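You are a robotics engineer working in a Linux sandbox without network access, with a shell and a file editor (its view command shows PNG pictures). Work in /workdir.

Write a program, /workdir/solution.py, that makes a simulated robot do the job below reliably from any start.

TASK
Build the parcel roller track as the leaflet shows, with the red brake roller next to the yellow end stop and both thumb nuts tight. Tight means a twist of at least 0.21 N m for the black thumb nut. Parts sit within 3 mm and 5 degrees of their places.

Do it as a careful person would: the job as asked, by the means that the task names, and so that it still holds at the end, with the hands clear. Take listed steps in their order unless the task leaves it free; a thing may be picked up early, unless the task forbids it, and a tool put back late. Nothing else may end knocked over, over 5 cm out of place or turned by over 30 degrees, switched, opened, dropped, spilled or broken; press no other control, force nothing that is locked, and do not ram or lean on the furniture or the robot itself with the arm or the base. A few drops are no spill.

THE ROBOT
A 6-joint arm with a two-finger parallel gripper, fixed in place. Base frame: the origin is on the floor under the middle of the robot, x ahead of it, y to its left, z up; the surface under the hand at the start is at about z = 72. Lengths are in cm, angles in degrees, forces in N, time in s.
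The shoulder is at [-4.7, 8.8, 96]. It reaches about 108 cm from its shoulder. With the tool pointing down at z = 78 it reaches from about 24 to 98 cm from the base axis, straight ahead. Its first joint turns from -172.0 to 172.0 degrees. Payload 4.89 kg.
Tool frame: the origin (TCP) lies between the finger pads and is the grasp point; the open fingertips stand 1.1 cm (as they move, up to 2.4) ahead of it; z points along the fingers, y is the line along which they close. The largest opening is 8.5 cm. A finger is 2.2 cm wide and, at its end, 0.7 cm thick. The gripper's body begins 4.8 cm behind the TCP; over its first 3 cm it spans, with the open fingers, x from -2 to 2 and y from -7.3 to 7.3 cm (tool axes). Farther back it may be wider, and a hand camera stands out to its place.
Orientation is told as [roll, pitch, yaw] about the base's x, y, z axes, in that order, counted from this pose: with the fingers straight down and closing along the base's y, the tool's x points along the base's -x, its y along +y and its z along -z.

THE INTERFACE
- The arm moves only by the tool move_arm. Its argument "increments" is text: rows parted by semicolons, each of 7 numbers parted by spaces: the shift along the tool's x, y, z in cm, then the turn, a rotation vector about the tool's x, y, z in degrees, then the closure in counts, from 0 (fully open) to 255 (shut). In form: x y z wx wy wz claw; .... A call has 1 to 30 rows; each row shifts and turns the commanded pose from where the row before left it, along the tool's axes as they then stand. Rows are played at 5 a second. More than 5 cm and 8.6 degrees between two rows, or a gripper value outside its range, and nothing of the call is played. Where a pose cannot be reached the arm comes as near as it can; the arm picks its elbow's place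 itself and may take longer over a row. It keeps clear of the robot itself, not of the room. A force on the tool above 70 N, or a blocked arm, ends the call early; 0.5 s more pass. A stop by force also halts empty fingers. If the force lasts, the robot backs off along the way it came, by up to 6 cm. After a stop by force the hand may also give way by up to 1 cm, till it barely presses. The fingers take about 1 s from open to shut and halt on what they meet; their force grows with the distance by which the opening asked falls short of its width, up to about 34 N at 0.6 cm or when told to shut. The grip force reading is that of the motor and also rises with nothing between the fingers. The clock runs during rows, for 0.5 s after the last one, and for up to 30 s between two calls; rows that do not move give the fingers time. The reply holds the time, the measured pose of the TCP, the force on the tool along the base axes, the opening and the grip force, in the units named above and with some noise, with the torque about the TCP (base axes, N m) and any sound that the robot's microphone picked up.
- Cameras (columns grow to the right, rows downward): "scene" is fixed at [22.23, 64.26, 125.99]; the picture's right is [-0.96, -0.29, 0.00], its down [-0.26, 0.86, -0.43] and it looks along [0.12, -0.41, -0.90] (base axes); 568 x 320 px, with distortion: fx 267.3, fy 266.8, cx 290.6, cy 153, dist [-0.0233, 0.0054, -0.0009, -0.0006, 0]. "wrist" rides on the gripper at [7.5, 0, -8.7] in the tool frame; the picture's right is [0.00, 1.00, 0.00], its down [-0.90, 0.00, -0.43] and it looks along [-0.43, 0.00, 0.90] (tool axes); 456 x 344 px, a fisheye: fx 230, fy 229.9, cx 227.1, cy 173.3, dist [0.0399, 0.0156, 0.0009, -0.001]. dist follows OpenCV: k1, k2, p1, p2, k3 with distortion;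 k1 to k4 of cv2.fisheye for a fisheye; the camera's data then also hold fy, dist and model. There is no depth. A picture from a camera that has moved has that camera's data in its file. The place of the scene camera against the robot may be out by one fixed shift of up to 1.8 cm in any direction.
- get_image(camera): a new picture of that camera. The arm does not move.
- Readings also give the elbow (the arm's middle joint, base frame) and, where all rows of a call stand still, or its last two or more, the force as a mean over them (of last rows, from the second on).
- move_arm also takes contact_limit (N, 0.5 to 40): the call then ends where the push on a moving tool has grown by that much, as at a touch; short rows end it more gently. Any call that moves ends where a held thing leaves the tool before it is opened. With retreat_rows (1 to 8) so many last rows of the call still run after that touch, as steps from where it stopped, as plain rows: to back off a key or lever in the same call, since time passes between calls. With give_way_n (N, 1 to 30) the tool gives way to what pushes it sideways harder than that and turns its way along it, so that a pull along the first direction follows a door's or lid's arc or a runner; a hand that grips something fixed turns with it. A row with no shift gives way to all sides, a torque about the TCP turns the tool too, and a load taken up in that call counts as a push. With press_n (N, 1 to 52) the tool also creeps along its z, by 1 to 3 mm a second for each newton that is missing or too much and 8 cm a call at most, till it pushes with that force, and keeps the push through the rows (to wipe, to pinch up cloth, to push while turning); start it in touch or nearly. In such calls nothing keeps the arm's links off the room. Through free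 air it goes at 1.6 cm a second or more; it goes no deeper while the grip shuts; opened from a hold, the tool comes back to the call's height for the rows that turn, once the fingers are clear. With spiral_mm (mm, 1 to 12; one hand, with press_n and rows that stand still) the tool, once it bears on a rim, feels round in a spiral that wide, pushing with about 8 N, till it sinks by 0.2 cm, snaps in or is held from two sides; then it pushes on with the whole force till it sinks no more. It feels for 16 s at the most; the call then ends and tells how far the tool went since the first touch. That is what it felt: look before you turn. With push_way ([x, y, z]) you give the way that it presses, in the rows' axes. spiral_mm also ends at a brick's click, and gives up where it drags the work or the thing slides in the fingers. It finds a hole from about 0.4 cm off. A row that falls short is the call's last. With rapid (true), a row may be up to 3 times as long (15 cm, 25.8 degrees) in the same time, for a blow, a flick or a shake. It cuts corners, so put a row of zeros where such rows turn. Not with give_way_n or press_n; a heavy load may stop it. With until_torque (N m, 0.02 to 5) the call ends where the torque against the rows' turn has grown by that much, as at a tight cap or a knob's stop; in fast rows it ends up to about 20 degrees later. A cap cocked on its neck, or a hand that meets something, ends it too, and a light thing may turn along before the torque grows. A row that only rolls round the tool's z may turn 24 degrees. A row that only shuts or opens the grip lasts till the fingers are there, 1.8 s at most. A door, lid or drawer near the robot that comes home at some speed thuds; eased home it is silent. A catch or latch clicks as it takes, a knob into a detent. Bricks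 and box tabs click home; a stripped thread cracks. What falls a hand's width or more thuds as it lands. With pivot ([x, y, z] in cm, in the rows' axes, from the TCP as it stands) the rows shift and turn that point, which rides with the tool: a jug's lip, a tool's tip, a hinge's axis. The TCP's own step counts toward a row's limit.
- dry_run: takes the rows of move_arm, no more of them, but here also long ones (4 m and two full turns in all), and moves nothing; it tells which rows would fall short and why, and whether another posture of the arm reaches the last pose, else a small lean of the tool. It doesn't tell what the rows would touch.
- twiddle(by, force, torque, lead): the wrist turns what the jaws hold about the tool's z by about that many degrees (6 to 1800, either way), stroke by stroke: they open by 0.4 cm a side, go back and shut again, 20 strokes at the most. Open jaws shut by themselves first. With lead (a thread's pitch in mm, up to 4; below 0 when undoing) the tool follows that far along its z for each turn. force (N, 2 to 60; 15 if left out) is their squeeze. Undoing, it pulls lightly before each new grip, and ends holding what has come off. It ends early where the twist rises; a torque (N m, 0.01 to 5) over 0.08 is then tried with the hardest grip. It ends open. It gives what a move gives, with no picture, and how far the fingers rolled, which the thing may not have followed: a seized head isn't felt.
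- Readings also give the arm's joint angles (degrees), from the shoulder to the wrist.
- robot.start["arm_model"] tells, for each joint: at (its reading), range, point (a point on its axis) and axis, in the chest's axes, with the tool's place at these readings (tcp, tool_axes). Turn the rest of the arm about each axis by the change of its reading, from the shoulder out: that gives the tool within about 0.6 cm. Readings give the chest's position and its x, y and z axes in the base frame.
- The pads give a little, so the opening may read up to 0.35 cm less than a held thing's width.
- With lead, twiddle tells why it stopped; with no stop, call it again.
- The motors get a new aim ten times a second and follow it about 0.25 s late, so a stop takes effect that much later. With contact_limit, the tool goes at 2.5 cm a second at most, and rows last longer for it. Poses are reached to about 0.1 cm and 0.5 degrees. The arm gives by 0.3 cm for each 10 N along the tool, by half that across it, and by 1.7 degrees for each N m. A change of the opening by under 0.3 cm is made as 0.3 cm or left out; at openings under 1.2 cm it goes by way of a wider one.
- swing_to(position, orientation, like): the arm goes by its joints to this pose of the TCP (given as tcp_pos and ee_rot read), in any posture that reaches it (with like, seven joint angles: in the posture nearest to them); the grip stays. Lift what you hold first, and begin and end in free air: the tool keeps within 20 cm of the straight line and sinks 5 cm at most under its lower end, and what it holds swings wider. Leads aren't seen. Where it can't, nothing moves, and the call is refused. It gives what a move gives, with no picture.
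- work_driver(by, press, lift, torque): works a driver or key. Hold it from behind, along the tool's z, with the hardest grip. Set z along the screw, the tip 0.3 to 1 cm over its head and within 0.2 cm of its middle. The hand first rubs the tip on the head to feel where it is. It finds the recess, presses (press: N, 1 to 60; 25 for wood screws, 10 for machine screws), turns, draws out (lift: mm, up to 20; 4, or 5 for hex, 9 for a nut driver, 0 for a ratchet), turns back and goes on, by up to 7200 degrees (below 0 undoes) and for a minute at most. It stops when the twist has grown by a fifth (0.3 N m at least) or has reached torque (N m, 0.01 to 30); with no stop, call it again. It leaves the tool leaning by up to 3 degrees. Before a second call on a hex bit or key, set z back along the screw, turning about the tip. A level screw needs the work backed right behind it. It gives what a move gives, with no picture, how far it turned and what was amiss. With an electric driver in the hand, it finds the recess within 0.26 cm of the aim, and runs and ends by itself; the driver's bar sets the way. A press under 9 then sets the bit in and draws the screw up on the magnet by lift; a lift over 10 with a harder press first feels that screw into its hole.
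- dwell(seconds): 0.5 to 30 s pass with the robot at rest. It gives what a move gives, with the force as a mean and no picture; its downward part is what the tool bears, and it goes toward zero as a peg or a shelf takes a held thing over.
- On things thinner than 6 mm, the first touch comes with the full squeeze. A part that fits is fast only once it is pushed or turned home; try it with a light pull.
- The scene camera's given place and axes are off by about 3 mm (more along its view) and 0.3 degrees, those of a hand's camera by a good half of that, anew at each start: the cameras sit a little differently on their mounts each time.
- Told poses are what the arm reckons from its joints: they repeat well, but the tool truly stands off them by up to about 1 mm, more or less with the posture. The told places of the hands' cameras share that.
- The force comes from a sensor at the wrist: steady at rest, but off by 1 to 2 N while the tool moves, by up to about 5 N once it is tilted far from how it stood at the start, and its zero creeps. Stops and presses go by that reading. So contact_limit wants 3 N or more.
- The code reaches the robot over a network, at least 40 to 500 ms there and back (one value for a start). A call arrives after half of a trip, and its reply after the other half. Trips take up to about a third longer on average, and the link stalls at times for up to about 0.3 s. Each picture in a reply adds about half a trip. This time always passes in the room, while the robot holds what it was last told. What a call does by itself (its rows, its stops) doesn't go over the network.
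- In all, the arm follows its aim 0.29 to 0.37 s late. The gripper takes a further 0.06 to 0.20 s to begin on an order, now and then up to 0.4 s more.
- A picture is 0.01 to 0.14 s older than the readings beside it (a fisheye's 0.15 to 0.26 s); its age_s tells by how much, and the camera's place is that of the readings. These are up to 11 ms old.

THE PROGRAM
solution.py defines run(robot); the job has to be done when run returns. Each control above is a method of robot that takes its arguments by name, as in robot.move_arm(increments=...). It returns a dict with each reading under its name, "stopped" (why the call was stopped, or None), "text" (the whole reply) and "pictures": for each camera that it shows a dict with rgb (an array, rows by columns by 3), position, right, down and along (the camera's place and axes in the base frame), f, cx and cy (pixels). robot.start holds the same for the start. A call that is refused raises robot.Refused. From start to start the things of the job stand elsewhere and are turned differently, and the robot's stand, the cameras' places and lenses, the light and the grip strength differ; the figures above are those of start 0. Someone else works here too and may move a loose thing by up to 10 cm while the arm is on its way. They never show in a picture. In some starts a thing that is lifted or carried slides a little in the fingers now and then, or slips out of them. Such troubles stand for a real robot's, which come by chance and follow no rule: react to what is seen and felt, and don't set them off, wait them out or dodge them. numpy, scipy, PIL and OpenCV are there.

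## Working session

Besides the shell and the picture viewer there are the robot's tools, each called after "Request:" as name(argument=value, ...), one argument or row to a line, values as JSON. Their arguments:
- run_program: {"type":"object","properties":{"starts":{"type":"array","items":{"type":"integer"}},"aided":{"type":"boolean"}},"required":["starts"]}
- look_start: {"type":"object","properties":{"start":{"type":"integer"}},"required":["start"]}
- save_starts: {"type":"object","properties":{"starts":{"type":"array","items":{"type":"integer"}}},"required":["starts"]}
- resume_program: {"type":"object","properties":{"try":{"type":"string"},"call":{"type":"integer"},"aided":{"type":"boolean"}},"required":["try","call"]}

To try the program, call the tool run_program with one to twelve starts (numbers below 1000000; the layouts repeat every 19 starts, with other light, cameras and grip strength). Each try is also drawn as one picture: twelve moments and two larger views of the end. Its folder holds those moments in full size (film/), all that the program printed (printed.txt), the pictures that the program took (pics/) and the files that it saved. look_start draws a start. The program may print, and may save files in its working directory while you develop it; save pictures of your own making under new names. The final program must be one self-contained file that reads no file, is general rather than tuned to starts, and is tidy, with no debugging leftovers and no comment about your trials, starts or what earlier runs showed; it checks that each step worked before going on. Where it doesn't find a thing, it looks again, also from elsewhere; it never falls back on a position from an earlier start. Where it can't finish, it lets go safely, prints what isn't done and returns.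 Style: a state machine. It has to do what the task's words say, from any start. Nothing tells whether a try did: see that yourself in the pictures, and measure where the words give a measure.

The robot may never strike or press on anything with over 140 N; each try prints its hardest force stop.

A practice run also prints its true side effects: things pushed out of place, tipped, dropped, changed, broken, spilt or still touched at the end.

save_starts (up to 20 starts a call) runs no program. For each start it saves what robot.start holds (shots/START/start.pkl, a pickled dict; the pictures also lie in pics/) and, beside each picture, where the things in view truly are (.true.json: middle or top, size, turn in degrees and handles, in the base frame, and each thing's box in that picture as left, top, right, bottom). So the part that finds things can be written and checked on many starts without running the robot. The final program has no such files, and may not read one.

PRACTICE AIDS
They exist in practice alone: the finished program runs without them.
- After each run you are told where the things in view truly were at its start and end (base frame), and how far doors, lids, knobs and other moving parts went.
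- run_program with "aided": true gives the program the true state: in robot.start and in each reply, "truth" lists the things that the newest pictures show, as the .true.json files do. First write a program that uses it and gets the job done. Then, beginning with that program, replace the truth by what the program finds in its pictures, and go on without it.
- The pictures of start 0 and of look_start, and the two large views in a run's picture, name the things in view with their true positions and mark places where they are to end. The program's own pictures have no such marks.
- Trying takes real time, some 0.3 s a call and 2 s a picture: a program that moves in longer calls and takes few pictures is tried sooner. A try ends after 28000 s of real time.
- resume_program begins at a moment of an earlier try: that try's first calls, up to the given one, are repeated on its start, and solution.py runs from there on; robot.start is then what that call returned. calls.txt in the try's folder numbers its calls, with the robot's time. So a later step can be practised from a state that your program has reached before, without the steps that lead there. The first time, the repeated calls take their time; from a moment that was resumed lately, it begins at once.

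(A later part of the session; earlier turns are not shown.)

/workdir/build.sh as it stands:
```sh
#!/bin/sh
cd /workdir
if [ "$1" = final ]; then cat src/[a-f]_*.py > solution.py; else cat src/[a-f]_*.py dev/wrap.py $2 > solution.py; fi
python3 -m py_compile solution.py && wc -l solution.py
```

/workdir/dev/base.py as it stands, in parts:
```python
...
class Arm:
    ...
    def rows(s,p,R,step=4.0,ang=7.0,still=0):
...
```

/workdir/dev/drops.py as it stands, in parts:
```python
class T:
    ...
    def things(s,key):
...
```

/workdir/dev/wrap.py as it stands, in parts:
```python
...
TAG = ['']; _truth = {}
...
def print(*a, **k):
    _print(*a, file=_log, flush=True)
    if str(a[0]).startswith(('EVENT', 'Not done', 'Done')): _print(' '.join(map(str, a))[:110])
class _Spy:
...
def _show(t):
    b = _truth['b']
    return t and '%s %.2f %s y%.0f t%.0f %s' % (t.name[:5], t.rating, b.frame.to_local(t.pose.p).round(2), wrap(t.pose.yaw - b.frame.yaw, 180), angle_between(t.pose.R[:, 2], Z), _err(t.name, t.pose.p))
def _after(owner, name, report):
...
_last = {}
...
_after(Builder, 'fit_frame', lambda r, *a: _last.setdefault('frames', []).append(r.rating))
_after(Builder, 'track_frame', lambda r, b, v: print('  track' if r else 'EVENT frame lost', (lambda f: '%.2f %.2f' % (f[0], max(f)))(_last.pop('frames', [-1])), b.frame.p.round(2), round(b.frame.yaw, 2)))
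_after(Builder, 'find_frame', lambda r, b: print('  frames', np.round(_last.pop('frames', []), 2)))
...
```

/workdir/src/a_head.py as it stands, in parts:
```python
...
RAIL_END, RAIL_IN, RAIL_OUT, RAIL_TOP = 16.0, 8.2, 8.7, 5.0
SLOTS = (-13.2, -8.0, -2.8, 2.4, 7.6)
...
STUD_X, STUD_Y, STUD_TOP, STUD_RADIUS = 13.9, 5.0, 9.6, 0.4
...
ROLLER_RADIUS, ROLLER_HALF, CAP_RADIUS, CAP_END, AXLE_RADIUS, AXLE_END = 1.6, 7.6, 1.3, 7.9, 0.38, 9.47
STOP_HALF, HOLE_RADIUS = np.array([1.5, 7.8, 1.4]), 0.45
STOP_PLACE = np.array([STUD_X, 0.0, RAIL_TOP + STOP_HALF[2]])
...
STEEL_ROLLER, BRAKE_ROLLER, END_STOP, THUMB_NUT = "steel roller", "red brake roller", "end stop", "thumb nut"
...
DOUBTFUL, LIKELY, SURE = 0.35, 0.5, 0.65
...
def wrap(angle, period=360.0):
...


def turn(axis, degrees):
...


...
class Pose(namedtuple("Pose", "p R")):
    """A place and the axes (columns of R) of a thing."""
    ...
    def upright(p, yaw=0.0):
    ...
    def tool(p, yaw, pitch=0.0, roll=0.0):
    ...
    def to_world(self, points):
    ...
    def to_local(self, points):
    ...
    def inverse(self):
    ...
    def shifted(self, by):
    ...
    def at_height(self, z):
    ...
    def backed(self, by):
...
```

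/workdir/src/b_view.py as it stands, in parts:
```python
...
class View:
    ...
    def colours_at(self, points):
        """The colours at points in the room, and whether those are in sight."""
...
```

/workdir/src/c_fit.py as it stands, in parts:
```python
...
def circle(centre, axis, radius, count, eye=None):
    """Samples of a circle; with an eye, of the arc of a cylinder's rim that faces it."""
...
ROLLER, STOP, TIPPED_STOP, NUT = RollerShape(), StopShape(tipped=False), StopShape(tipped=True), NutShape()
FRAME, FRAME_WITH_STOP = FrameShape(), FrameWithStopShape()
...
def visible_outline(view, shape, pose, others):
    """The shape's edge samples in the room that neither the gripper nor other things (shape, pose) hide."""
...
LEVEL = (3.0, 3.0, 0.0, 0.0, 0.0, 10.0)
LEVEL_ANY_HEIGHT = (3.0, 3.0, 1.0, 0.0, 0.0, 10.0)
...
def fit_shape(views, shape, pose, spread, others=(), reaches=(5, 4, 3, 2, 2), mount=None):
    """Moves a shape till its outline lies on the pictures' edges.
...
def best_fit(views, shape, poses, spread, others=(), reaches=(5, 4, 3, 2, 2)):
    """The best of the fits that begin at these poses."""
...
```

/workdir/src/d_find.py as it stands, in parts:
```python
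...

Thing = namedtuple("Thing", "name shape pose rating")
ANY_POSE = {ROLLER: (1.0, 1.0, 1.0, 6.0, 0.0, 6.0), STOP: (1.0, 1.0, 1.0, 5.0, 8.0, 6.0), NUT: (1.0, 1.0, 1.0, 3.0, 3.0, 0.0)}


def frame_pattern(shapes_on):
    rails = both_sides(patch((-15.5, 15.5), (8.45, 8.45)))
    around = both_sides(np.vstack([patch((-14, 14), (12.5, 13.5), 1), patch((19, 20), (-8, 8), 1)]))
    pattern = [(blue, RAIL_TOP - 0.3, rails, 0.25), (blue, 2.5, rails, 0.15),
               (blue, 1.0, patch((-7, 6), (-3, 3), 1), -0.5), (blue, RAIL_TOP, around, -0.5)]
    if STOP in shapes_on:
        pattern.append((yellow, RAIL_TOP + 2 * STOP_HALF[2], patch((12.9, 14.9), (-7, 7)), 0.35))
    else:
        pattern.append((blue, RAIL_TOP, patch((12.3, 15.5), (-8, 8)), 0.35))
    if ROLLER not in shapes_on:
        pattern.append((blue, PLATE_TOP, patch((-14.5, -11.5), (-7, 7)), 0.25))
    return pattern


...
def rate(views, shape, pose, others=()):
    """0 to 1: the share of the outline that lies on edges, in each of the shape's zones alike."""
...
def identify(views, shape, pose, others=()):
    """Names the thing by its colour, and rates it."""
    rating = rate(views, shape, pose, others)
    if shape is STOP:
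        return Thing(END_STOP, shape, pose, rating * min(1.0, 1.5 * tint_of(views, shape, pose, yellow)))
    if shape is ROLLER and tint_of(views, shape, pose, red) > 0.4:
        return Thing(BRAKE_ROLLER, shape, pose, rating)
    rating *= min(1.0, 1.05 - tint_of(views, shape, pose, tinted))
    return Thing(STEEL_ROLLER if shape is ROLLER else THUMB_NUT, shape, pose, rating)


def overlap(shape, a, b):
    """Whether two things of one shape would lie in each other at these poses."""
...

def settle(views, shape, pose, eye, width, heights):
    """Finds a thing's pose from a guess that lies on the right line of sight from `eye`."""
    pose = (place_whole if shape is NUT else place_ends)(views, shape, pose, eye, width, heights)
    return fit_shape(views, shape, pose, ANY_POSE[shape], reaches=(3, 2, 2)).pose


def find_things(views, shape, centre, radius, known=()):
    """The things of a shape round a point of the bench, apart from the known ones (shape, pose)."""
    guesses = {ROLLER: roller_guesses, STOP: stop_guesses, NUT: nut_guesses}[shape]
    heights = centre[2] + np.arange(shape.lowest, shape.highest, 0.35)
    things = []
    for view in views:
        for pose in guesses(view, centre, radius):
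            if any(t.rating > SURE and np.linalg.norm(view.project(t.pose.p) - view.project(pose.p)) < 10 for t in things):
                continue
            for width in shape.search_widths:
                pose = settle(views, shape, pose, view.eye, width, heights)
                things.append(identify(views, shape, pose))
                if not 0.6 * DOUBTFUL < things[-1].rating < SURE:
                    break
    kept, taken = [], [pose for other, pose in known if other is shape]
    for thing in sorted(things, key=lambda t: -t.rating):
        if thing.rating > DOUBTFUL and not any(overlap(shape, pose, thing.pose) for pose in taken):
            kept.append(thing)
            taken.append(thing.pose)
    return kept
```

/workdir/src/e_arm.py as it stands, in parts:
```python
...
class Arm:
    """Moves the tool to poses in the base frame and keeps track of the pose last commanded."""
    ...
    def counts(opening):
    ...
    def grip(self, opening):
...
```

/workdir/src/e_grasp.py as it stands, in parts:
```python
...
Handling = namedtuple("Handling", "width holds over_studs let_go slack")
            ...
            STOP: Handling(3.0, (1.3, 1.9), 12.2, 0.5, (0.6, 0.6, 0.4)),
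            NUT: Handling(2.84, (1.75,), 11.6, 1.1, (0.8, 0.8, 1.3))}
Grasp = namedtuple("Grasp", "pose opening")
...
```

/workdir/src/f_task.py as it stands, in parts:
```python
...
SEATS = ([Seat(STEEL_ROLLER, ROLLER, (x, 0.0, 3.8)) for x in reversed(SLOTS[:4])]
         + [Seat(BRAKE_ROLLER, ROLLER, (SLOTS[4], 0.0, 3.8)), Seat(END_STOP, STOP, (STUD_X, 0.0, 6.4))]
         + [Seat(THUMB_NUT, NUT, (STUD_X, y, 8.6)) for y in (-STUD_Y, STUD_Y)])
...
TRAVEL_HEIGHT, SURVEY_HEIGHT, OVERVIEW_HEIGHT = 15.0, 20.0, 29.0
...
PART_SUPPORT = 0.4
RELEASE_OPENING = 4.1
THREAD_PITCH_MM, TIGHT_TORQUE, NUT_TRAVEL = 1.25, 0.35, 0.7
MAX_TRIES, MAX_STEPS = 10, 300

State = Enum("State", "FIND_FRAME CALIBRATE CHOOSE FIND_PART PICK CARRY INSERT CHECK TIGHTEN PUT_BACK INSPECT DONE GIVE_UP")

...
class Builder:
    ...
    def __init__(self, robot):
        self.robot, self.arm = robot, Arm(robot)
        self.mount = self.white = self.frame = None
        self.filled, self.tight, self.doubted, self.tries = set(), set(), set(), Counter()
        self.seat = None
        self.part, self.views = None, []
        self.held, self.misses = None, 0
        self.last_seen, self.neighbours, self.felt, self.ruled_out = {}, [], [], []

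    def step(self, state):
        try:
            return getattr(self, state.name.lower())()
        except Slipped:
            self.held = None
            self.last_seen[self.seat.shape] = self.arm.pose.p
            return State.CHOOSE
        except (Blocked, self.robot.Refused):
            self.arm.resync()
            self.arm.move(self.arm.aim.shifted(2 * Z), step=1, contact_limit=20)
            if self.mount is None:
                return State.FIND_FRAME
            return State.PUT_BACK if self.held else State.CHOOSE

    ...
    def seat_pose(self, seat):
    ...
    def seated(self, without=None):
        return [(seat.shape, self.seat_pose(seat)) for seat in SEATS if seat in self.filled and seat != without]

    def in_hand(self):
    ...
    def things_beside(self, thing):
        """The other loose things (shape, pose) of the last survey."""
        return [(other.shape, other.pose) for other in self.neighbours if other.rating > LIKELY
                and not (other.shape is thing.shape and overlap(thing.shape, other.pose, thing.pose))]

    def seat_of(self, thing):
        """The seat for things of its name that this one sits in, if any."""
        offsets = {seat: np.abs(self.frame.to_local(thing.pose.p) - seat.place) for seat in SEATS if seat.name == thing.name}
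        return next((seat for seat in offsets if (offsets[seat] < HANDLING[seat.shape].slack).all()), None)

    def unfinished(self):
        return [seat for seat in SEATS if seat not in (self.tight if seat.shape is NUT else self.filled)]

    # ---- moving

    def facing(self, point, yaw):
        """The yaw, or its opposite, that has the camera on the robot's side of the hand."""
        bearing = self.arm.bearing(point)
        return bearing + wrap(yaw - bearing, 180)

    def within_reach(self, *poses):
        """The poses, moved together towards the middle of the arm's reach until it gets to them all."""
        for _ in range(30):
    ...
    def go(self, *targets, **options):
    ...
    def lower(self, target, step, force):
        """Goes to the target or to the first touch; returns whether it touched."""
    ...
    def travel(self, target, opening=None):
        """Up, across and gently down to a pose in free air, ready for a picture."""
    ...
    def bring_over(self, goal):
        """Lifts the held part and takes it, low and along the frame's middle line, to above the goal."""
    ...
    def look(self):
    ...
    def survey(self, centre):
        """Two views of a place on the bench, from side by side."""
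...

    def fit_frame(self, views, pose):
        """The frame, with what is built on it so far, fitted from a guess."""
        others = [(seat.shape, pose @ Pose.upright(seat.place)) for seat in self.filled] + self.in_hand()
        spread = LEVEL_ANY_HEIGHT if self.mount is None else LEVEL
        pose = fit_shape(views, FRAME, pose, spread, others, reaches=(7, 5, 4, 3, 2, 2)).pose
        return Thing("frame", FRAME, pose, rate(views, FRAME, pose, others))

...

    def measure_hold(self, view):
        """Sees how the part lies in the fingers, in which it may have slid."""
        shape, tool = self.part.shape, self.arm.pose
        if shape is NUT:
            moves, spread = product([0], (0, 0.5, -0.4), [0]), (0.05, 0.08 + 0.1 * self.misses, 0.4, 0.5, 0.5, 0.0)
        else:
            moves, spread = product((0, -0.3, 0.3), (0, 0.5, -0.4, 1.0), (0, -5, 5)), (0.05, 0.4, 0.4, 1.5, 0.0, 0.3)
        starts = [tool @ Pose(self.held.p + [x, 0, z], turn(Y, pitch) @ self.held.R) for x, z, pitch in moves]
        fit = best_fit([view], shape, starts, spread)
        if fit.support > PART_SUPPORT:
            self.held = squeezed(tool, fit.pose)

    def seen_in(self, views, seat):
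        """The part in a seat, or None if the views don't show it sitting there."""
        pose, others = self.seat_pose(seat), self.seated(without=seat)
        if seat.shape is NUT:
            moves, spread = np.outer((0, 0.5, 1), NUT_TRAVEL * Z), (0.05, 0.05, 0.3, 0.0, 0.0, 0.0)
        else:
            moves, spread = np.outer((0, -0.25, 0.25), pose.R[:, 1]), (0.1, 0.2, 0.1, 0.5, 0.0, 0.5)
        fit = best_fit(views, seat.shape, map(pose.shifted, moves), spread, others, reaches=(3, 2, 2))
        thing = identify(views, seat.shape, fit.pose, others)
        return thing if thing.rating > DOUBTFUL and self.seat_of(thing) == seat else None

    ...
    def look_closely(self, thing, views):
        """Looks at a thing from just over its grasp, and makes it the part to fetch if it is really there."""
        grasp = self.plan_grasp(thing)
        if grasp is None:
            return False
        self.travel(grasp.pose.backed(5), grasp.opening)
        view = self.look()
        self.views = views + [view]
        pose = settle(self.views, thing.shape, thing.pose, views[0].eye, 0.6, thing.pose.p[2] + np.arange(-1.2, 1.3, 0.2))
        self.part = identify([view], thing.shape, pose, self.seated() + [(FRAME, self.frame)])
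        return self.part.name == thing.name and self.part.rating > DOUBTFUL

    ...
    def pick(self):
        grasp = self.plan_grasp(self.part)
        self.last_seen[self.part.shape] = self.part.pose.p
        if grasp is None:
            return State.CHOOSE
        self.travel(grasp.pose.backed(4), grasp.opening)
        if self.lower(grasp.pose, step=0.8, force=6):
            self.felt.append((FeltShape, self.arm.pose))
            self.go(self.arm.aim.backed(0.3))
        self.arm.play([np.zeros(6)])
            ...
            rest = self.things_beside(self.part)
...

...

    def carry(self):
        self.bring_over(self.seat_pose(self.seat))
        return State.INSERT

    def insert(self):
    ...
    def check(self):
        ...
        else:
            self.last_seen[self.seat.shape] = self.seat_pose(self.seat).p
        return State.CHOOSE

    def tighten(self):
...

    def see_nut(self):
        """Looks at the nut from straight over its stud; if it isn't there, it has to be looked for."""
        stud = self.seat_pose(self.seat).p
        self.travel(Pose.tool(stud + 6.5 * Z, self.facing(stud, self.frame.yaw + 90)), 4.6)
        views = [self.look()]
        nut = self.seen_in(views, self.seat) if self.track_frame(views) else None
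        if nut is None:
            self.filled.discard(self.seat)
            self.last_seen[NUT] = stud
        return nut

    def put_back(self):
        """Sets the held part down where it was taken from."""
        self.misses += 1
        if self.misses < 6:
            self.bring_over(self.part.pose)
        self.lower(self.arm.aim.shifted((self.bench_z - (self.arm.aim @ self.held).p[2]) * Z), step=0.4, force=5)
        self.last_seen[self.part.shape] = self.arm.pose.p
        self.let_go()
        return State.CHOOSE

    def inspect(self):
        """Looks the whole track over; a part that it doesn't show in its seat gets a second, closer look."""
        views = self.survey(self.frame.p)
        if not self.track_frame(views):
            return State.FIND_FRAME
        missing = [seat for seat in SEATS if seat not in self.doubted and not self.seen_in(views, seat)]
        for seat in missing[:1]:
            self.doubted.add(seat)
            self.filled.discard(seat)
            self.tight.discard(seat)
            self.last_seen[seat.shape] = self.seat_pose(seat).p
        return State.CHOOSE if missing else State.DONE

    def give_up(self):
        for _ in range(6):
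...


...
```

View /workdir/tmp/m.png

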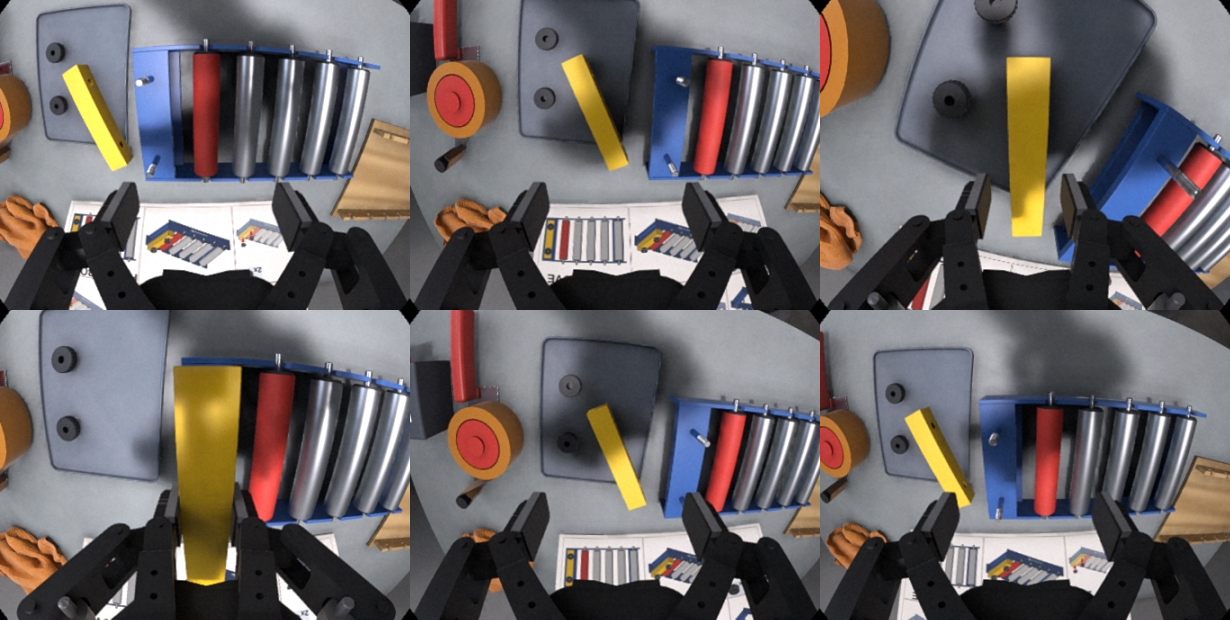

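```bash
cd /workdir && cat > dev/ed.py <<'E'
class Ed:
    def __init__(s,p): s.p=p; s.s=open(p).read()
    def rep(s,a,b):
        assert s.s.count(a)==1,(s.s.count(a),a)
        s.s=s.s.replace(a,b); open(s.p,'w').write(s.s)
    def between(s,a,b,new):
        i=s.s.index(a); j=s.s.index(b,i+1) if b else len(s.s); s.s=s.s[:i]+new+s.s[j:]; open(s.p,'w').write(s.s)
E
python3 - <<'E'
import sys; sys.path.insert(0,'dev'); from ed import Ed
e=Ed('src/d_find.py')
e.between('ANY_POSE =','\n\n\ndef frame_pattern','''ANY_POSE = {ROLLER: (1.0, 1.0, 1.0, 6.0, 0.0, 6.0), NUT: (1.0, 1.0, 1.0, 3.0, 3.0, 0.0),
            STOP: (1.0, 1.0, 1.0, 5.0, 8.0, 6.0), TIPPED_STOP: (1.0, 1.0, 1.0, 5.0, 8.0, 6.0)}''')
e.rep("    if shape is STOP:\n        return Thing(END_STOP","    if isinstance(shape, StopShape):\n        return Thing(END_STOP")
e.between('def settle(','def find_things','''def hole_contrast(views, pose):
    """How much the places of the stop's holes on its upper face differ from what is round them."""
    contrasts = [0.0]
    for view, y in product(views, (-STUD_Y, STUD_Y)):
        rings = np.vstack([circle([0, y, STOP_HALF[2]], Z, radius, 12)[:, :3] for radius in (0.2, 0.9)])
        colours, seen = view.colours_at(pose.to_world(rings))
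        face = np.median(colours[12:], axis=0)
        if seen.all():
            contrasts.append(np.linalg.norm(colours[:12] - face, axis=1).mean() / (np.linalg.norm(face) + 1))
    return np.mean(contrasts[1:] or contrasts)


def settle(views, shape, pose, eye, width, heights):
    """Finds a thing's shape and pose from a guess that lies on the right line of sight from `eye`."""
    pose = (place_whole if shape is NUT else place_ends)(views, shape, pose, eye, width, heights)
    if isinstance(shape, StopShape):
        rolled = [Pose(pose.p - depth * Z, pose.R @ turn(Y, roll)) for roll, depth in STOP_ROLLS]
        pose = best_fit(views, TIPPED_STOP, rolled, ANY_POSE[shape]).pose
        shape = STOP if hole_contrast(views, pose) > 0.12 else TIPPED_STOP
    return shape, fit_shape(views, shape, pose, ANY_POSE[shape], reaches=(3, 2, 2)).pose


''')
e.rep('''Thing = namedtuple("Thing", "name shape pose rating")
''','''Thing = namedtuple("Thing", "name shape pose rating")
STOP_ROLLS = [(0, 0.0)] + list(product((-40, -20, 20, 40), (0.0, 0.6, -0.6)))
''')
e.rep('''                pose = settle(views, shape, pose, view.eye, width, heights)
                things.append(identify(views, shape, pose))
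''','''                things.append(identify(views, *settle(views, shape, pose, view.eye, width, heights)))
                pose = things[-1].pose
''')
e=Ed('src/e_grasp.py')
e.rep("            NUT: Handling(","            TIPPED_STOP: Handling(2.8, (2.3,), 12.2, None, None),\n            NUT: Handling(")
e=Ed('src/f_task.py')
e.rep("(STUD_X, 0.0, 6.4))]","tuple(STOP_PLACE))]")
e.rep("CHECK TIGHTEN PUT_BACK","CHECK TIGHTEN TURN_OVER PUT_BACK")
e.rep("self.filled, self.tight, self.doubted, self.tries = set(), set(), set(), Counter()","self.filled, self.tight, self.tries = set(), set(), Counter()")
e.rep("not (other.shape is thing.shape and overlap(","not (other.name == thing.name and overlap(")
e.rep("""for seat in SEATS if seat.name == thing.name}""","""for seat in SEATS
                   if (seat.name, seat.shape) == (thing.name, thing.shape)}""")
e.between("    def fit_frame(","    def measure_hold",'''    def frame_with(self, pose):
        """The frame's shape as far as it is built, and the things that hide parts of it at this pose."""
        shape = FRAME_WITH_STOP if any(seat.shape is STOP for seat in self.filled) else FRAME
        others = [(seat.shape, pose @ Pose.upright(seat.place)) for seat in self.filled if seat.shape is not STOP]
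        return shape, others + self.in_hand()

    def fit_frame(self, views, guess):
        shape, others = self.frame_with(guess)
        spread = LEVEL_ANY_HEIGHT if self.mount is None else LEVEL
        pose = fit_shape(views, shape, guess, spread, others, reaches=(7, 5, 4, 3, 2, 2)).pose
        return Thing("frame", shape, pose, rate(views, shape, pose, others))

    def track_frame(self, views):
        """Whether the frame still stands about where it stood; views from over it follow a small shift."""
        shape, others = self.frame_with(self.frame)
        rating = rate(views, shape, self.frame, others)
        if rating > SURE or sum(len(visible_outline(view, shape, self.frame, others)[0]) for view in views) < 60:
            return True
        guesses = [self.frame] + [self.frame.shifted(side * by * axis)
                                  for by in (0.5, *range(1, 11)) for side in (-1, 1) for axis in self.frame.R.T[:2]]
        seen = max((self.fit_frame(views, guess) for guess in guesses), key=lambda thing: thing.rating)
        if seen.rating < max(rating + 0.12, DOUBTFUL):
            return rating > DOUBTFUL
        if np.linalg.norm(seen.pose.p - self.frame.p) > 1.5:
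            return False
        if np.abs(self.frame.to_local(np.mean([view.eye for view in views], axis=0))[:2]).max() < RAIL_END + 2:
            self.frame = seen.pose
        return True

''')
e.rep("spread, others, reaches=(3, 2, 2))\n        thing","spread, others, reaches=(4, 3, 2, 2))\n        thing")
e.rep("""        pose = settle(self.views, thing.shape, thing.pose, views[0].eye, 0.6, thing.pose.p[2] + np.arange(-1.2, 1.3, 0.2))
        self.part = identify([view], thing.shape, pose, self.seated() + [(FRAME, self.frame)])
""","""        heights = thing.pose.p[2] + np.arange(-1.2, 1.3, 0.2)
        shape, pose = settle(self.views, thing.shape, thing.pose, views[0].eye, 0.6, heights)
        self.part = identify([view], shape, pose, self.seated() + [(FRAME, self.frame)])
""")
e.rep("        self.last_seen[self.part.shape] = self.part.pose.p\n","        self.last_seen[self.seat.shape] = self.part.pose.p\n")
e.rep("        self.last_seen[self.part.shape] = self.arm.pose.p\n","        self.last_seen[self.seat.shape] = self.arm.pose.p\n")
e.rep('''    def carry(self):
''','''    def carry(self):
        if self.part.shape is TIPPED_STOP:
            return State.TURN_OVER
''')
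e.between("    def see_nut(","    def put_back",'''    def see_nut(self):
        """The nut on its stud; if it isn't there, it has to be looked for."""
        views = self.look_over(self.seat)
        nut = self.seen_in(views, self.seat) if self.track_frame(views) else None
        if nut is None:
            self.reopen(self.seat)
        return nut

    def turn_over(self):
        """Leans a tipped stop past its balance across the rollers, so that it settles with its holes upright."""
        height = SEATS[0].place[2] + ROLLER_RADIUS + STOP_HALF[0]
        rest = self.frame @ Pose.upright([(SLOTS[1] + SLOTS[2]) / 2, 0, height], 90)
        self.bring_over(rest)
        self.measure_hold(self.look())
        part, towards_robot = self.arm.aim @ self.held, -np.sign(self.frame.to_local(np.zeros(3))[1])
        leaning = Pose(part.p, turn(self.frame.R[:, 0], towards_robot * TOPPLE_ANGLE) @ part.R)
        self.go(leaning @ self.held.inverse(), step=1)
        self.lower(leaning.at_height(rest.p[2]) @ self.held.inverse(), step=0.4, force=5)
        self.go(self.arm.aim.shifted(0.2 * Z))
        self.held, self.last_seen[STOP] = None, rest.p
        self.arm.grip(RELEASE_OPENING - 0.5)
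        self.go(self.arm.aim.backed(6), step=0.8)
        return State.CHOOSE

''')
e.between("    def inspect(","    def give_up",'''    def inspect(self):
        """Looks the whole track over; a part that it doesn't show in its seat gets a second, closer look."""
        views = self.survey(self.frame.p)
        if not self.track_frame(views):
            return State.FIND_FRAME
        for seat in SEATS:
            if not (self.seen_in(views, seat) or self.seen_in(self.look_over(seat), seat)):
                self.reopen(seat)
        self.travel(self.arm.aim.at_height(self.bench_z + SURVEY_HEIGHT))
        return State.CHOOSE if self.unfinished() else State.DONE

''')
e.rep('''        else:
            self.last_seen[self.seat.shape] = self.seat_pose(self.seat).p
''','''        else:
            self.reopen(self.seat)
''')
e.rep('''    # ---- moving
''','''    def reopen(self, seat):
        """Notes that the seat's part isn't in it, and is to be looked for from there."""
        self.filled.discard(seat)
        self.tight.discard(seat)
        self.last_seen[seat.shape] = self.seat_pose(seat).p

    # ---- moving
''')
e.rep('''    def frame_with(self''','''    def look_over(self, seat):
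        """A close view of a seat, with the open fingers straight over it."""
        place = self.seat_pose(seat).p
        self.travel(Pose.tool(place + 6.5 * Z, self.facing(place, self.frame.yaw + 90)), 4.6)
        return [self.look()]

    def frame_with(self''')
e.rep("RELEASE_OPENING = 4.1\n","RELEASE_OPENING, TOPPLE_ANGLE = 4.1, 55.0\n")
e=Ed('dev/wrap.py')
e.rep("(lambda f: '%.2f %.2f' % (f[0], max(f)))(_last.pop('frames', [-1]))","'%.2f' % rate(v, b.frame_with(b.frame)[0], b.frame, b.frame_with(b.frame)[1]), '%.2f' % max(_last.pop('frames', [-1]))")
e.rep("(t.name[:5], t.rating,","('TIPPED' if t.shape is TIPPED_STOP else t.name[:5], t.rating,")
E
cat tmp/f2.py | head -50
```

```text
import sys; sys.path.insert(0,'dev'); from data import *
load_src(g=globals()); exec(os.environ.get('SET',''))
kind=sys.argv[1]; shape={'roller':ROLLER,'stop':STOP,'nut':NUT}[kind]
def cases():
    for r in sorted(glob.glob('runs/013*')):
        ds=list(pics(r,('cradle' if kind=='roller' else 'tray',)))
        yield r[14:],ds,ds[0]['mount'],ds[0]['white'],Pose(*ds[0]['frame'])
    if len(sys.argv)>2:
      for r,m,F in runs(('runs/010*',)):
        ds=list(pics(r,{'roller':('lost steel','lost brake'),'stop':('lost stop',),'nut':('lost nut',)}[kind]))
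        for k in range(0,len(ds),2): yield r[14:]+'.%d'%k,ds[k:k+2],m,None,Pose.upright(F[:3],F[3])
if __name__=='__main__':
  TR=[];FA=[];tt=0;part=os.environ.get('PART')
  for n,(name,ds,m,w,F) in enumerate(cases()):
    if part and n%2!=int(part): continue
    views=[View(d,d['reading']['width'],m,w) for d in ds]; t0=time.time()
    c=np.mean([v.eye-3.5*unit(v.axes[1]*[1,1,0])*-1 for v in views],0); c[2]=F.p[2]
    g=find_things(views,shape,c,20); tt+=time.time()-t0
    TT=list({tuple(t['centre']):t for d in ds for t in d['truth'] if t['name'].endswith(kind)}.values()); out=[]
    for t in TT:
        if np.linalg.norm(np.array(t['centre'])[:2]-c[:2])>17: continue
        dd=[np.linalg.norm(p.pose.p-t['centre']) for p in g]+[9]; k=int(np.argmin(dd))
        out.append('%s%.2f%s'%('' if g[k].name[:3]==t['name'][:3] or kind!='roller' else 'NAME',g[k].rating,'(%.1f)'%dd[k] if dd[k]>.3 else '') if dd[k]<2 else 'MISS'); TR.append(g[k].rating if dd[k]<.6 else 0)
    fs=[p for p in g if min([np.linalg.norm(p.pose.p-t['centre']) for t in TT]+[9])>2]; FA+=[p.rating for p in fs]
    if not os.environ.get('Q'): print(name,' '.join(out),'|',*['%.2f%s'%(p.rating,F.to_local(p.pose.p).round(0).astype(int)) for p in fs[:3]])
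  TR=np.array(TR); print('true',len(TR),'missed',(TR==0).sum(),np.percentile(TR[TR>0],[0,10,50]).round(2),'false',len(FA),np.sort(FA)[::-1][:6].round(2),'time %.0f'%tt)
```

```bash
cd /workdir && cat > dev/drop.py <<'E'

# ---- forced drops (development only)
MAX_TRIES = 20
_DROPS = {STEEL_ROLLER: 1, BRAKE_ROLLER: 1, END_STOP: 3, THUMB_NUT: 3}
_play = Arm.play; _rng = {}
def _dropping(arm, rows, **options):
    b = _truth.get('b')
    if b and TAG[0].startswith('CARRY') and b.held and not options and len(rows) > 5 and _DROPS[b.seat.name] > 0:
        rng = _rng.setdefault('r', np.random.default_rng(int(abs(b.frame.p[0] * 1e4))))
        if b.seat.shape is not ROLLER or b.seat.name == BRAKE_ROLLER or rng.random() < 0.4:
            _DROPS[b.seat.name] -= 1
            k = int(rng.integers(0, min(len(rows) - 3, 26)))
            wide = arm.counts(arm.opening + 0.7)
            text = "; ".join(" ".join(f"{v:.4f}" for v in row) + f" {arm.claw if i < k else wide}" for i, row in enumerate(rows[:k + 4]))
            arm.reading = arm.robot.move_arm(increments=text); arm.claw = wide
            arm.reading = dict(arm.reading, stopped='forced: left the tool')
            return 'forced: left the tool'
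    return _play(arm, rows, **options)
Arm.play = _dropping
E
sed -i "s/if str(a\[0\]).startswith(('EVENT', 'Not done', 'Done'))/if str(a[0]).startswith(('Not done', 'Done'))/" dev/wrap.py
cat > dev/ev.sh <<'E'
#!/bin/sh
for r in "$@"; do echo "== $r"; grep -E '^EVENT|^Not done|^Done' $r/log.txt | sed 's/^EVENT //; s/stopped in row //; s/: the held thing left.*/ SLIP/; s/forced: left the tool/DROP/; s/>CHOOSE//; s/steel roller/S/; s/red brake roller/R/; s/end stop/stop/; s/thumb nut/nut/; s/: the track is built.*//' | cut -c1-75 | tr '\n' '|'; echo; done
E
chmod +x dev/ev.sh; ./build.sh dev dev/drop.py; OMP_NUM_THREADS=1 SET='' python3 tmp/f2.py stop all | tail -32
```

```text
1548 solution.py
38 0.94 |
39 0.93 |
40 0.91 |
41 0.90 |
42 0.88 |
43 0.87 |
44 0.94 |
47 0.90 |
49 0.93 |
50 0.97 |
51 0.70 |
55 0.85 | 0.37[25 -4  5]
20.0 0.62 |
21.0 0.92 |
23.0 0.96 |
24.0 0.60 |
28.0 0.97 |
29.0 0.59 |
31.0 0.96 |
true 19 missed 0 [0.59 0.61 0.91] false 1 [0.37] time 60
```

Request:
run_program(
  starts=[109,110,111,112],
  aided=true,
)

```text
start 109: the program ran to its end; ended at 781 s after 420 calls; force stops 0; side effects: none; picture: runs/016_start109/film.png
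truly, at the start (base frame, cm): roller track frame middle [38.7, 61.8, 76.8], turned 4.0 degrees; steel track roller middle [-6.6, 57.1, 74.8], turned 1.0 degrees; steel track roller middle [4.6, 57.2, 74.8], turned 1.0 degrees; steel track roller middle [10.2, 57.2, 74.8], turned 1.0 degrees; steel track roller middle [15.8, 57.3, 74.8], turned 1.0 degrees; red brake roller middle [-1.0, 57.1, 74.8], turned 1.0 degrees; yellow end stop middle [63.6, 62.5, 73.8], turned -1.0 degrees; black thumb nut middle [70.6, 58.5, 73.2], turned -91.0 degrees; black thumb nut middle [70.6, 66.5, 73.2], turned -91.0 degrees; roller cradle middle [4.6, 57.2, 73.8], turned 1.0 degrees
truly, at the end (base frame, cm): roller track frame middle [38.7, 61.8, 76.8], turned 4.0 degrees; steel track roller middle [25.5, 60.9, 75.8], turned 5.0 degrees; steel track roller middle [30.7, 61.3, 75.8], turned 4.0 degrees; steel track roller middle [35.9, 61.7, 75.8], turned 4.0 degrees; steel track roller middle [41.1, 62.0, 75.8], turned 4.0 degrees; red brake roller middle [46.3, 62.3, 75.8], turned 4.0 degrees; yellow end stop middle [65.5, 64.0, 73.9], turned -59.0 degrees; black thumb nut middle [72.1, 57.9, 73.2], turned -96.0 degrees; black thumb nut middle [71.6, 66.7, 73.2], turned -100.0 degrees; end stop tray middle [67.1, 62.5, 72.4], turned -1.0 degrees; red tape gun middle [83.6, 65.3, 74.9], turned 92.0 degrees; new waybill label middle [96.5, 59.5, 79.5], turned 0.0 degrees; label feeder middle [96.5, 62.1, 75.7], turned 0.0 degrees; roller track leaflet middle [46.8, 92.7, 85.3], turned 14.0 degrees
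Not done: 1 x end stop to fit, 2 x thumb nut to fit

start 110: the program ran to its end; ended at 1635 s after 795 calls; force stops 0; side effects: none; picture: runs/016_start110/film.png
truly, at the start (base frame, cm): roller track frame middle [35.7, 54.3, 76.8], turned 1.0 degrees; steel track roller middle [-10.9, 46.7, 74.8], turned 7.0 degrees; steel track roller middle [0.2, 48.1, 74.8], turned 7.0 degrees; steel track roller middle [5.8, 48.8, 74.8], turned 7.0 degrees; steel track roller middle [11.3, 49.5, 74.8], turned 7.0 degrees; red brake roller middle [-5.3, 47.4, 74.8], turned 7.0 degrees; yellow end stop middle [58.0, 50.0, 73.8], turned 0.0 degrees; black thumb nut middle [65.0, 46.0, 73.2], turned -90.0 degrees; black thumb nut middle [65.0, 54.0, 73.2], turned -90.0 degrees; roller cradle middle [0.2, 48.1, 73.8], turned 7.0 degrees
truly, at the end (base frame, cm): roller track frame middle [35.7, 54.3, 76.8], turned 1.0 degrees; steel track roller middle [22.5, 54.2, 75.8], turned 1.0 degrees; steel track roller middle [27.6, 54.1, 75.8], turned 1.0 degrees; steel track roller middle [32.9, 54.2, 75.8], turned 1.0 degrees; steel track roller middle [38.0, 54.3, 75.8], turned 1.0 degrees; red brake roller middle [43.2, 54.5, 75.8], turned 1.0 degrees; yellow end stop middle [49.6, 54.5, 78.4], turned 1.0 degrees; black thumb nut middle [67.0, 46.1, 73.9], turned -1.0 degrees; black thumb nut middle [49.7, 49.5, 80.6], turned -3.0 degrees; new waybill label middle [91.5, 44.5, 79.5], turned 0.0 degrees; label feeder middle [91.5, 47.1, 75.7], turned 0.0 degrees; red tape gun middle [78.6, 50.3, 74.9], turned 92.0 degrees; end stop tray middle [61.5, 49.3, 72.4], turned -1.0 degrees; orange t-shirt middle [83.6, 84.5, 74.8], its own corners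 (two of the hem, then the upper outer ends) [[81.8, 78.2, 72.2], [90.5, 81.0, 72.2], [93.2, 84.1, 72.1], [75.4, 80.1, 72.1]], the middle of its top edge [85.7, 94.5, 72.2], 21% lying open
Not done: 1 x thumb nut to fit

start 111: the program ran to its end; ended at 1607 s after 693 calls; force stops 0; side effects: none; picture: runs/016_start111/film.png
truly, at the start (base frame, cm): roller track frame middle [43.6, 67.8, 76.8], turned -1.0 degrees; steel track roller middle [-1.3, 67.5, 74.8], turned 1.0 degrees; steel track roller middle [9.9, 67.7, 74.8], turned 1.0 degrees; steel track roller middle [15.5, 67.7, 74.8], turned 1.0 degrees; steel track roller middle [21.1, 67.8, 74.8], turned 1.0 degrees; red brake roller middle [4.3, 67.6, 74.8], turned 1.0 degrees; yellow end stop middle [66.5, 66.5, 73.8], turned 3.0 degrees; black thumb nut middle [73.7, 63.0, 73.2], turned -87.0 degrees; black thumb nut middle [73.2, 70.9, 73.2], turned -87.0 degrees; roller cradle middle [9.9, 67.7, 73.8], turned 1.0 degrees
truly, at the end (base frame, cm): roller track frame middle [43.6, 67.8, 76.8], turned -1.0 degrees; steel track roller middle [30.4, 68.0, 75.8], turned -1.0 degrees; steel track roller middle [35.6, 68.0, 75.8], turned -1.0 degrees; steel track roller middle [40.8, 67.9, 75.8], turned -1.0 degrees; steel track roller middle [46.1, 67.8, 75.8], turned -1.0 degrees; red brake roller middle [51.2, 67.7, 75.8], turned -1.0 degrees; yellow end stop middle [57.5, 67.5, 78.4], turned -1.0 degrees; black thumb nut middle [57.4, 62.5, 80.6], turned -43.0 degrees; black thumb nut middle [74.6, 60.8, 73.8], turned -79.0 degrees; roller cradle middle [9.9, 67.7, 73.8], turned 1.0 degrees
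Not done: 1 x thumb nut to fit

start 112: the program ran to its end; ended at 891 s after 411 calls; force stops 0; side effects: none; picture: runs/016_start112/film.png
truly, at the start (base frame, cm): roller track frame middle [34.6, 51.9, 76.8], turned 5.0 degrees; steel track roller middle [-12.3, 58.8, 74.8], turned -1.0 degrees; steel track roller middle [-1.1, 58.6, 74.8], turned -1.0 degrees; steel track roller middle [4.5, 58.5, 74.8], turned -1.0 degrees; steel track roller middle [10.1, 58.4, 74.8], turned -1.0 degrees; red brake roller middle [-6.7, 58.7, 74.8], turned -1.0 degrees; yellow end stop middle [58.6, 53.7, 73.8], turned 1.0 degrees; black thumb nut middle [65.6, 49.9, 73.2], turned -89.0 degrees; black thumb nut middle [65.5, 57.9, 73.2], turned -89.0 degrees
truly, at the end (base frame, cm): roller track frame middle [34.6, 51.9, 76.8], turned 5.0 degrees; steel track roller middle [21.5, 51.1, 75.8], turned 5.0 degrees; steel track roller middle [26.6, 51.4, 75.8], turned 5.0 degrees; steel track roller middle [31.8, 51.7, 75.8], turned 5.0 degrees; steel track roller middle [37.0, 52.2, 75.8], turned 5.0 degrees; red brake roller middle [17.7, 50.5, 73.6], turned 4.0 degrees; yellow end stop middle [58.6, 53.7, 73.8], turned 1.0 degrees; black thumb nut middle [65.6, 49.9, 73.2], turned -89.0 degrees; black thumb nut middle [65.5, 57.9, 73.2], turned -89.0 degrees; roller cradle middle [-1.1, 58.6, 73.8], turned -1.0 degrees; roller track leaflet middle [44.0, 82.2, 85.3], turned -16.0 degrees
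Not done: 1 x red brake roller to fit, 1 x end stop to fit, 2 x thumb nut to fit
```

```bash
cd /workdir; dev/ev.sh runs/016*
```

```text
== runs/016_start109
CARRY S DROP|CARRY R DROP|CARRY stop DROP|PICK stop |PICK stop |PICK stop |PICK stop |PICK stop |PICK stop |PICK stop |PICK stop |PICK stop |PICK stop |PICK stop |PICK stop |PICK stop |PICK stop |PICK stop |PICK stop |PICK stop |PICK stop |PICK stop |CHOOSE>GIVE_UP stop |Not done: 1 x stop to fit, 2 x nut to fit|
== runs/016_start110
CARRY S DROP|CARRY R DROP|CARRY stop DROP|CARRY stop DROP|CARRY stop DROP|CARRY nut DROP|CARRY nut DROP|PICK nut |PICK nut |PICK nut |no grip 0.27 4.63|PICK nut |PICK nut |unconfirmed thumb 0.09 [ 20.96 -22.52  11.29] y-1 t3 err[ -6.8 -13.7  10.1]|FIND_PART nut |PICK nut |PICK nut |CARRY nut DROP|unconfirmed thumb 0.27 [30.06 -8.08  1.07] y-1 t0 err[-1.2  0.5 -0.9]|unconfirmed thumb 0.17 [23.04 24.1   7.93] y-1 t2 err[ 8.6 29.2 -0.7]|unconfirmed thumb 0.18 [13.58 22.93  7.78] y-1 t1 err[-0.8 27.9 -0.8]|unconfirmed thumb 0.18 [13.58 22.93  7.78] y-1 t1 err[-0.8 27.9 -0.8]|unconfirmed thumb 0.28 [ 52.15 -10.15  11.6 ] y-1 t2 err[20.9 -1.3  9.7]|unconfirmed thumb 0.20 [-2.73 -7.01  4.24] y-1 t1 err[-16.7  -2.3  -4.4]|unconfirmed thumb 0.20 [-7.12 -6.53  5.12] y-1 t3 err[-21.1  -1.9  -3.5]|unconfirmed thumb 0.11 [-7.21 23.75  9.01] y-1 t2 err[-21.6  28.4   0.4]|unconfirmed thumb 0.11 [-14.38   9.39   2.18] y-1 t0 err[-28.6  13.9  -6.4]|unconfirmed thumb 0.18 [-16.34  -7.57   6.94] y-1 t2 err[-30.3  -3.1  -1.7]|FIND_PART nut |unconfirmed thumb 0.18 [58.68 -8.23  3.11] y-1 t2 err[27.4  0.8  1.2]|unconfirmed thumb 0.18 [17.71 18.6   8.26] y-1 t1 err[ 3.4 23.6 -0.4]|PICK nut |unconfirmed thumb 0.19 [ 56.57 -14.64   7.45] y-1 t1 err[25.4 -5.7  5.5]|unconfirmed thumb 0.21 [ 52.99 -14.97   8.37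] y-1 t3 err[21.9 -6.1  6.5]|unconfirmed thumb 0.27 [53.74 -7.88  6.49] y-1 t1 err[22.5  1.   4.6]|FIND_PART nut |unconfirmed thumb 0.27 [55.46 -6.5   6.78] y-1 t2 err[24.2  2.4  4.9]|PICK nut |FIND_PART nut |FIND_PART nut |FIND_PART nut |unconfirmed thumb 0.07 [ 64.9  -19.77   4.41] y-1 t1 err[ 33.8 -10.7   2.5]|unconfirmed thumb 0.17 [ 53.54 -15.49  10.58] y-1 t2 err[22.4 -6.6  8.7]|unconfirmed thumb 0.31 [53.23 -9.04  8.4 ] y-1 t2 err[22.  -0.1  6.5]|PICK nut |unconfirmed thumb 0.14 [ 54.52 -15.64  10.  ] y-1 t1 err[23.4 -6.7  8.1]|unconfirmed thumb 0.29 [56.37 -7.81  6.34] y-1 t3 err[25.1  1.2  4.4]|unconfirmed thumb 0.29 [56.37 -7.81  6.34] y-1 t3 err[25.1  1.2  4.4]|unconfirmed thumb 0.22 [ 55.14 -12.01   6.18] y-1 t1 err[24.  -3.1  4.3]|unconfirmed thumb 0.22 [32.04 -8.15  0.21] y-1 t1 err[ 0.8  0.5 -1.7]|unconfirmed thumb 0.22 [-3.06 -6.74  3.77] y-1 t3 err[-17.   -2.   -4.8]|unconfirmed thumb 0.09 [13.47 24.52  8.23] y-1 t1 err[-0.9 29.5 -0.4]|unconfirmed thumb 0.11 [-10.76  -6.85   4.1 ] y-1 t2 err[-24.7  -2.2  -4.5]|unconfirmed thumb 0.11 [-7.08 25.01  3.24] y-1 t1 err[-21.5  29.7  -5.4]|FIND_PART nut |unconfirmed thumb 0.33 [53.23 -7.29  8.24] y-1 t3 err[22.   1.6  6.3]|FIND_PART nut |FIND_PART nut |FIND_PART nut |FIND_PART nut |FIND_PART nut |CHOOSE>GIVE_UP nut |Not done: 1 x nut to fit|
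== runs/016_start111
CARRY S DROP|CARRY R DROP|CARRY stop DROP|CARRY stop DROP|CARRY stop DROP|PICK nut |PICK nut |PICK nut |PICK nut |PICK nut |PICK nut |CARRY nut DROP|unconfirmed thumb 0.07 [24.05  1.84  1.17] y1 t2 err[-6.   6.2 -0. ]|FIND_PART nut |CARRY nut DROP|PICK nut |PICK nut |CARRY nut DROP|unconfirmed thumb 0.12 [31.36 -6.34  1.47] y1 t3 err[ 0.3  0.  -0.3]|unconfirmed thumb 0.12 [31.36 -6.34  1.47] y1 t3 err[ 0.3  0.  -0.3]|unconfirmed thumb 0.27 [31.52 -6.34  0.85] y1 t3 err[ 0.4  0.  -0.9]|unconfirmed thumb 0.27 [31.52 -6.34  0.85] y1 t3 err[ 0.4  0.  -0.9]|unconfirmed thumb 0.27 [31.52 -6.34  0.85] y1 t3 err[ 0.4  0.  -0.9]|unconfirmed thumb 0.11 [-23.29 -29.49   3.52] y1 t1 err[-37.6 -23.8  -5.1]|FIND_PART nut |unconfirmed thumb 0.23 [31.47 -6.26  1.05] y1 t1 err[ 0.4  0.1 -0.7]|unconfirmed thumb 0.23 [31.47 -6.26  1.05] y1 t1 err[ 0.4  0.1 -0.7]|unconfirmed thumb 0.10 [-1.52 18.08  4.25] y1 t1 err[-15.   23.4  -4.3]|unconfirmed thumb 0.23 [-4.19 11.41  9.49] y1 t2 err[-17.8  16.7   0.9]|unconfirmed thumb 0.23 [-4.19 11.41  9.49] y1 t2 err[-17.8  16.7   0.9]|unconfirmed thumb 0.19 [-1.59 19.78 10.18] y1 t3 err[-15.   25.1   1.6]|unconfirmed thumb 0.19 [-1.59 19.78 10.18] y1 t3 err[-15.   25.1   1.6]|FIND_PART nut |unconfirmed thumb 0.13 [31.55 -6.35  0.84] y1 t3 err[ 0.5  0.  -1. ]|unconfirmed thumb 0.12 [-1.72 18.99  5.11] y1 t1 err[-15.1  24.3  -3.5]|unconfirmed thumb 0.26 [31.75 -6.34  0.31] y1 t4 err[ 0.7  0.  -1.5]|unconfirmed thumb 0.26 [31.75 -6.34  0.31] y1 t4 err[ 0.7  0.  -1.5]|unconfirmed thumb 0.19 [2.24 5.49 8.15] y1 t2 err[-11.4  10.7  -0.4]|unconfirmed thumb 0.19 [2.24 5.49 8.15] y1 t2 err[-11.4  10.7  -0.4]|unconfirmed thumb 0.19 [2.24 5.49 8.15] y1 t2 err[-11.4  10.7  -0.4]|unconfirmed thumb 0.33 [-2.75 -6.88  4.08] y1 t2 err[-16.6  -1.6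  -4.5]|unconfirmed thumb 0.19 [-10.94  -6.75   4.25] y1 t1 err[-24.8  -1.3  -4.3]|unconfirmed thumb 0.16 [-16.04  -7.86   6.72] y1 t1 err[-30.   -2.3  -1.9]|FIND_PART nut |CHOOSE>GIVE_UP nut |Not done: 1 x nut to fit|
== runs/016_start112
CARRY S DROP|CARRY R DROP|PICK R |PICK R |PICK R |PICK R |PICK R |PICK R |PICK R |PICK R |PICK R |PICK R |PICK R |PICK R |PICK R |PICK R |PICK R |PICK R |PICK R |PICK R |PICK R |CHOOSE>GIVE_UP R |Not done: 1 x R to fit, 1 x stop to fit, 2 x nut to fit|
```

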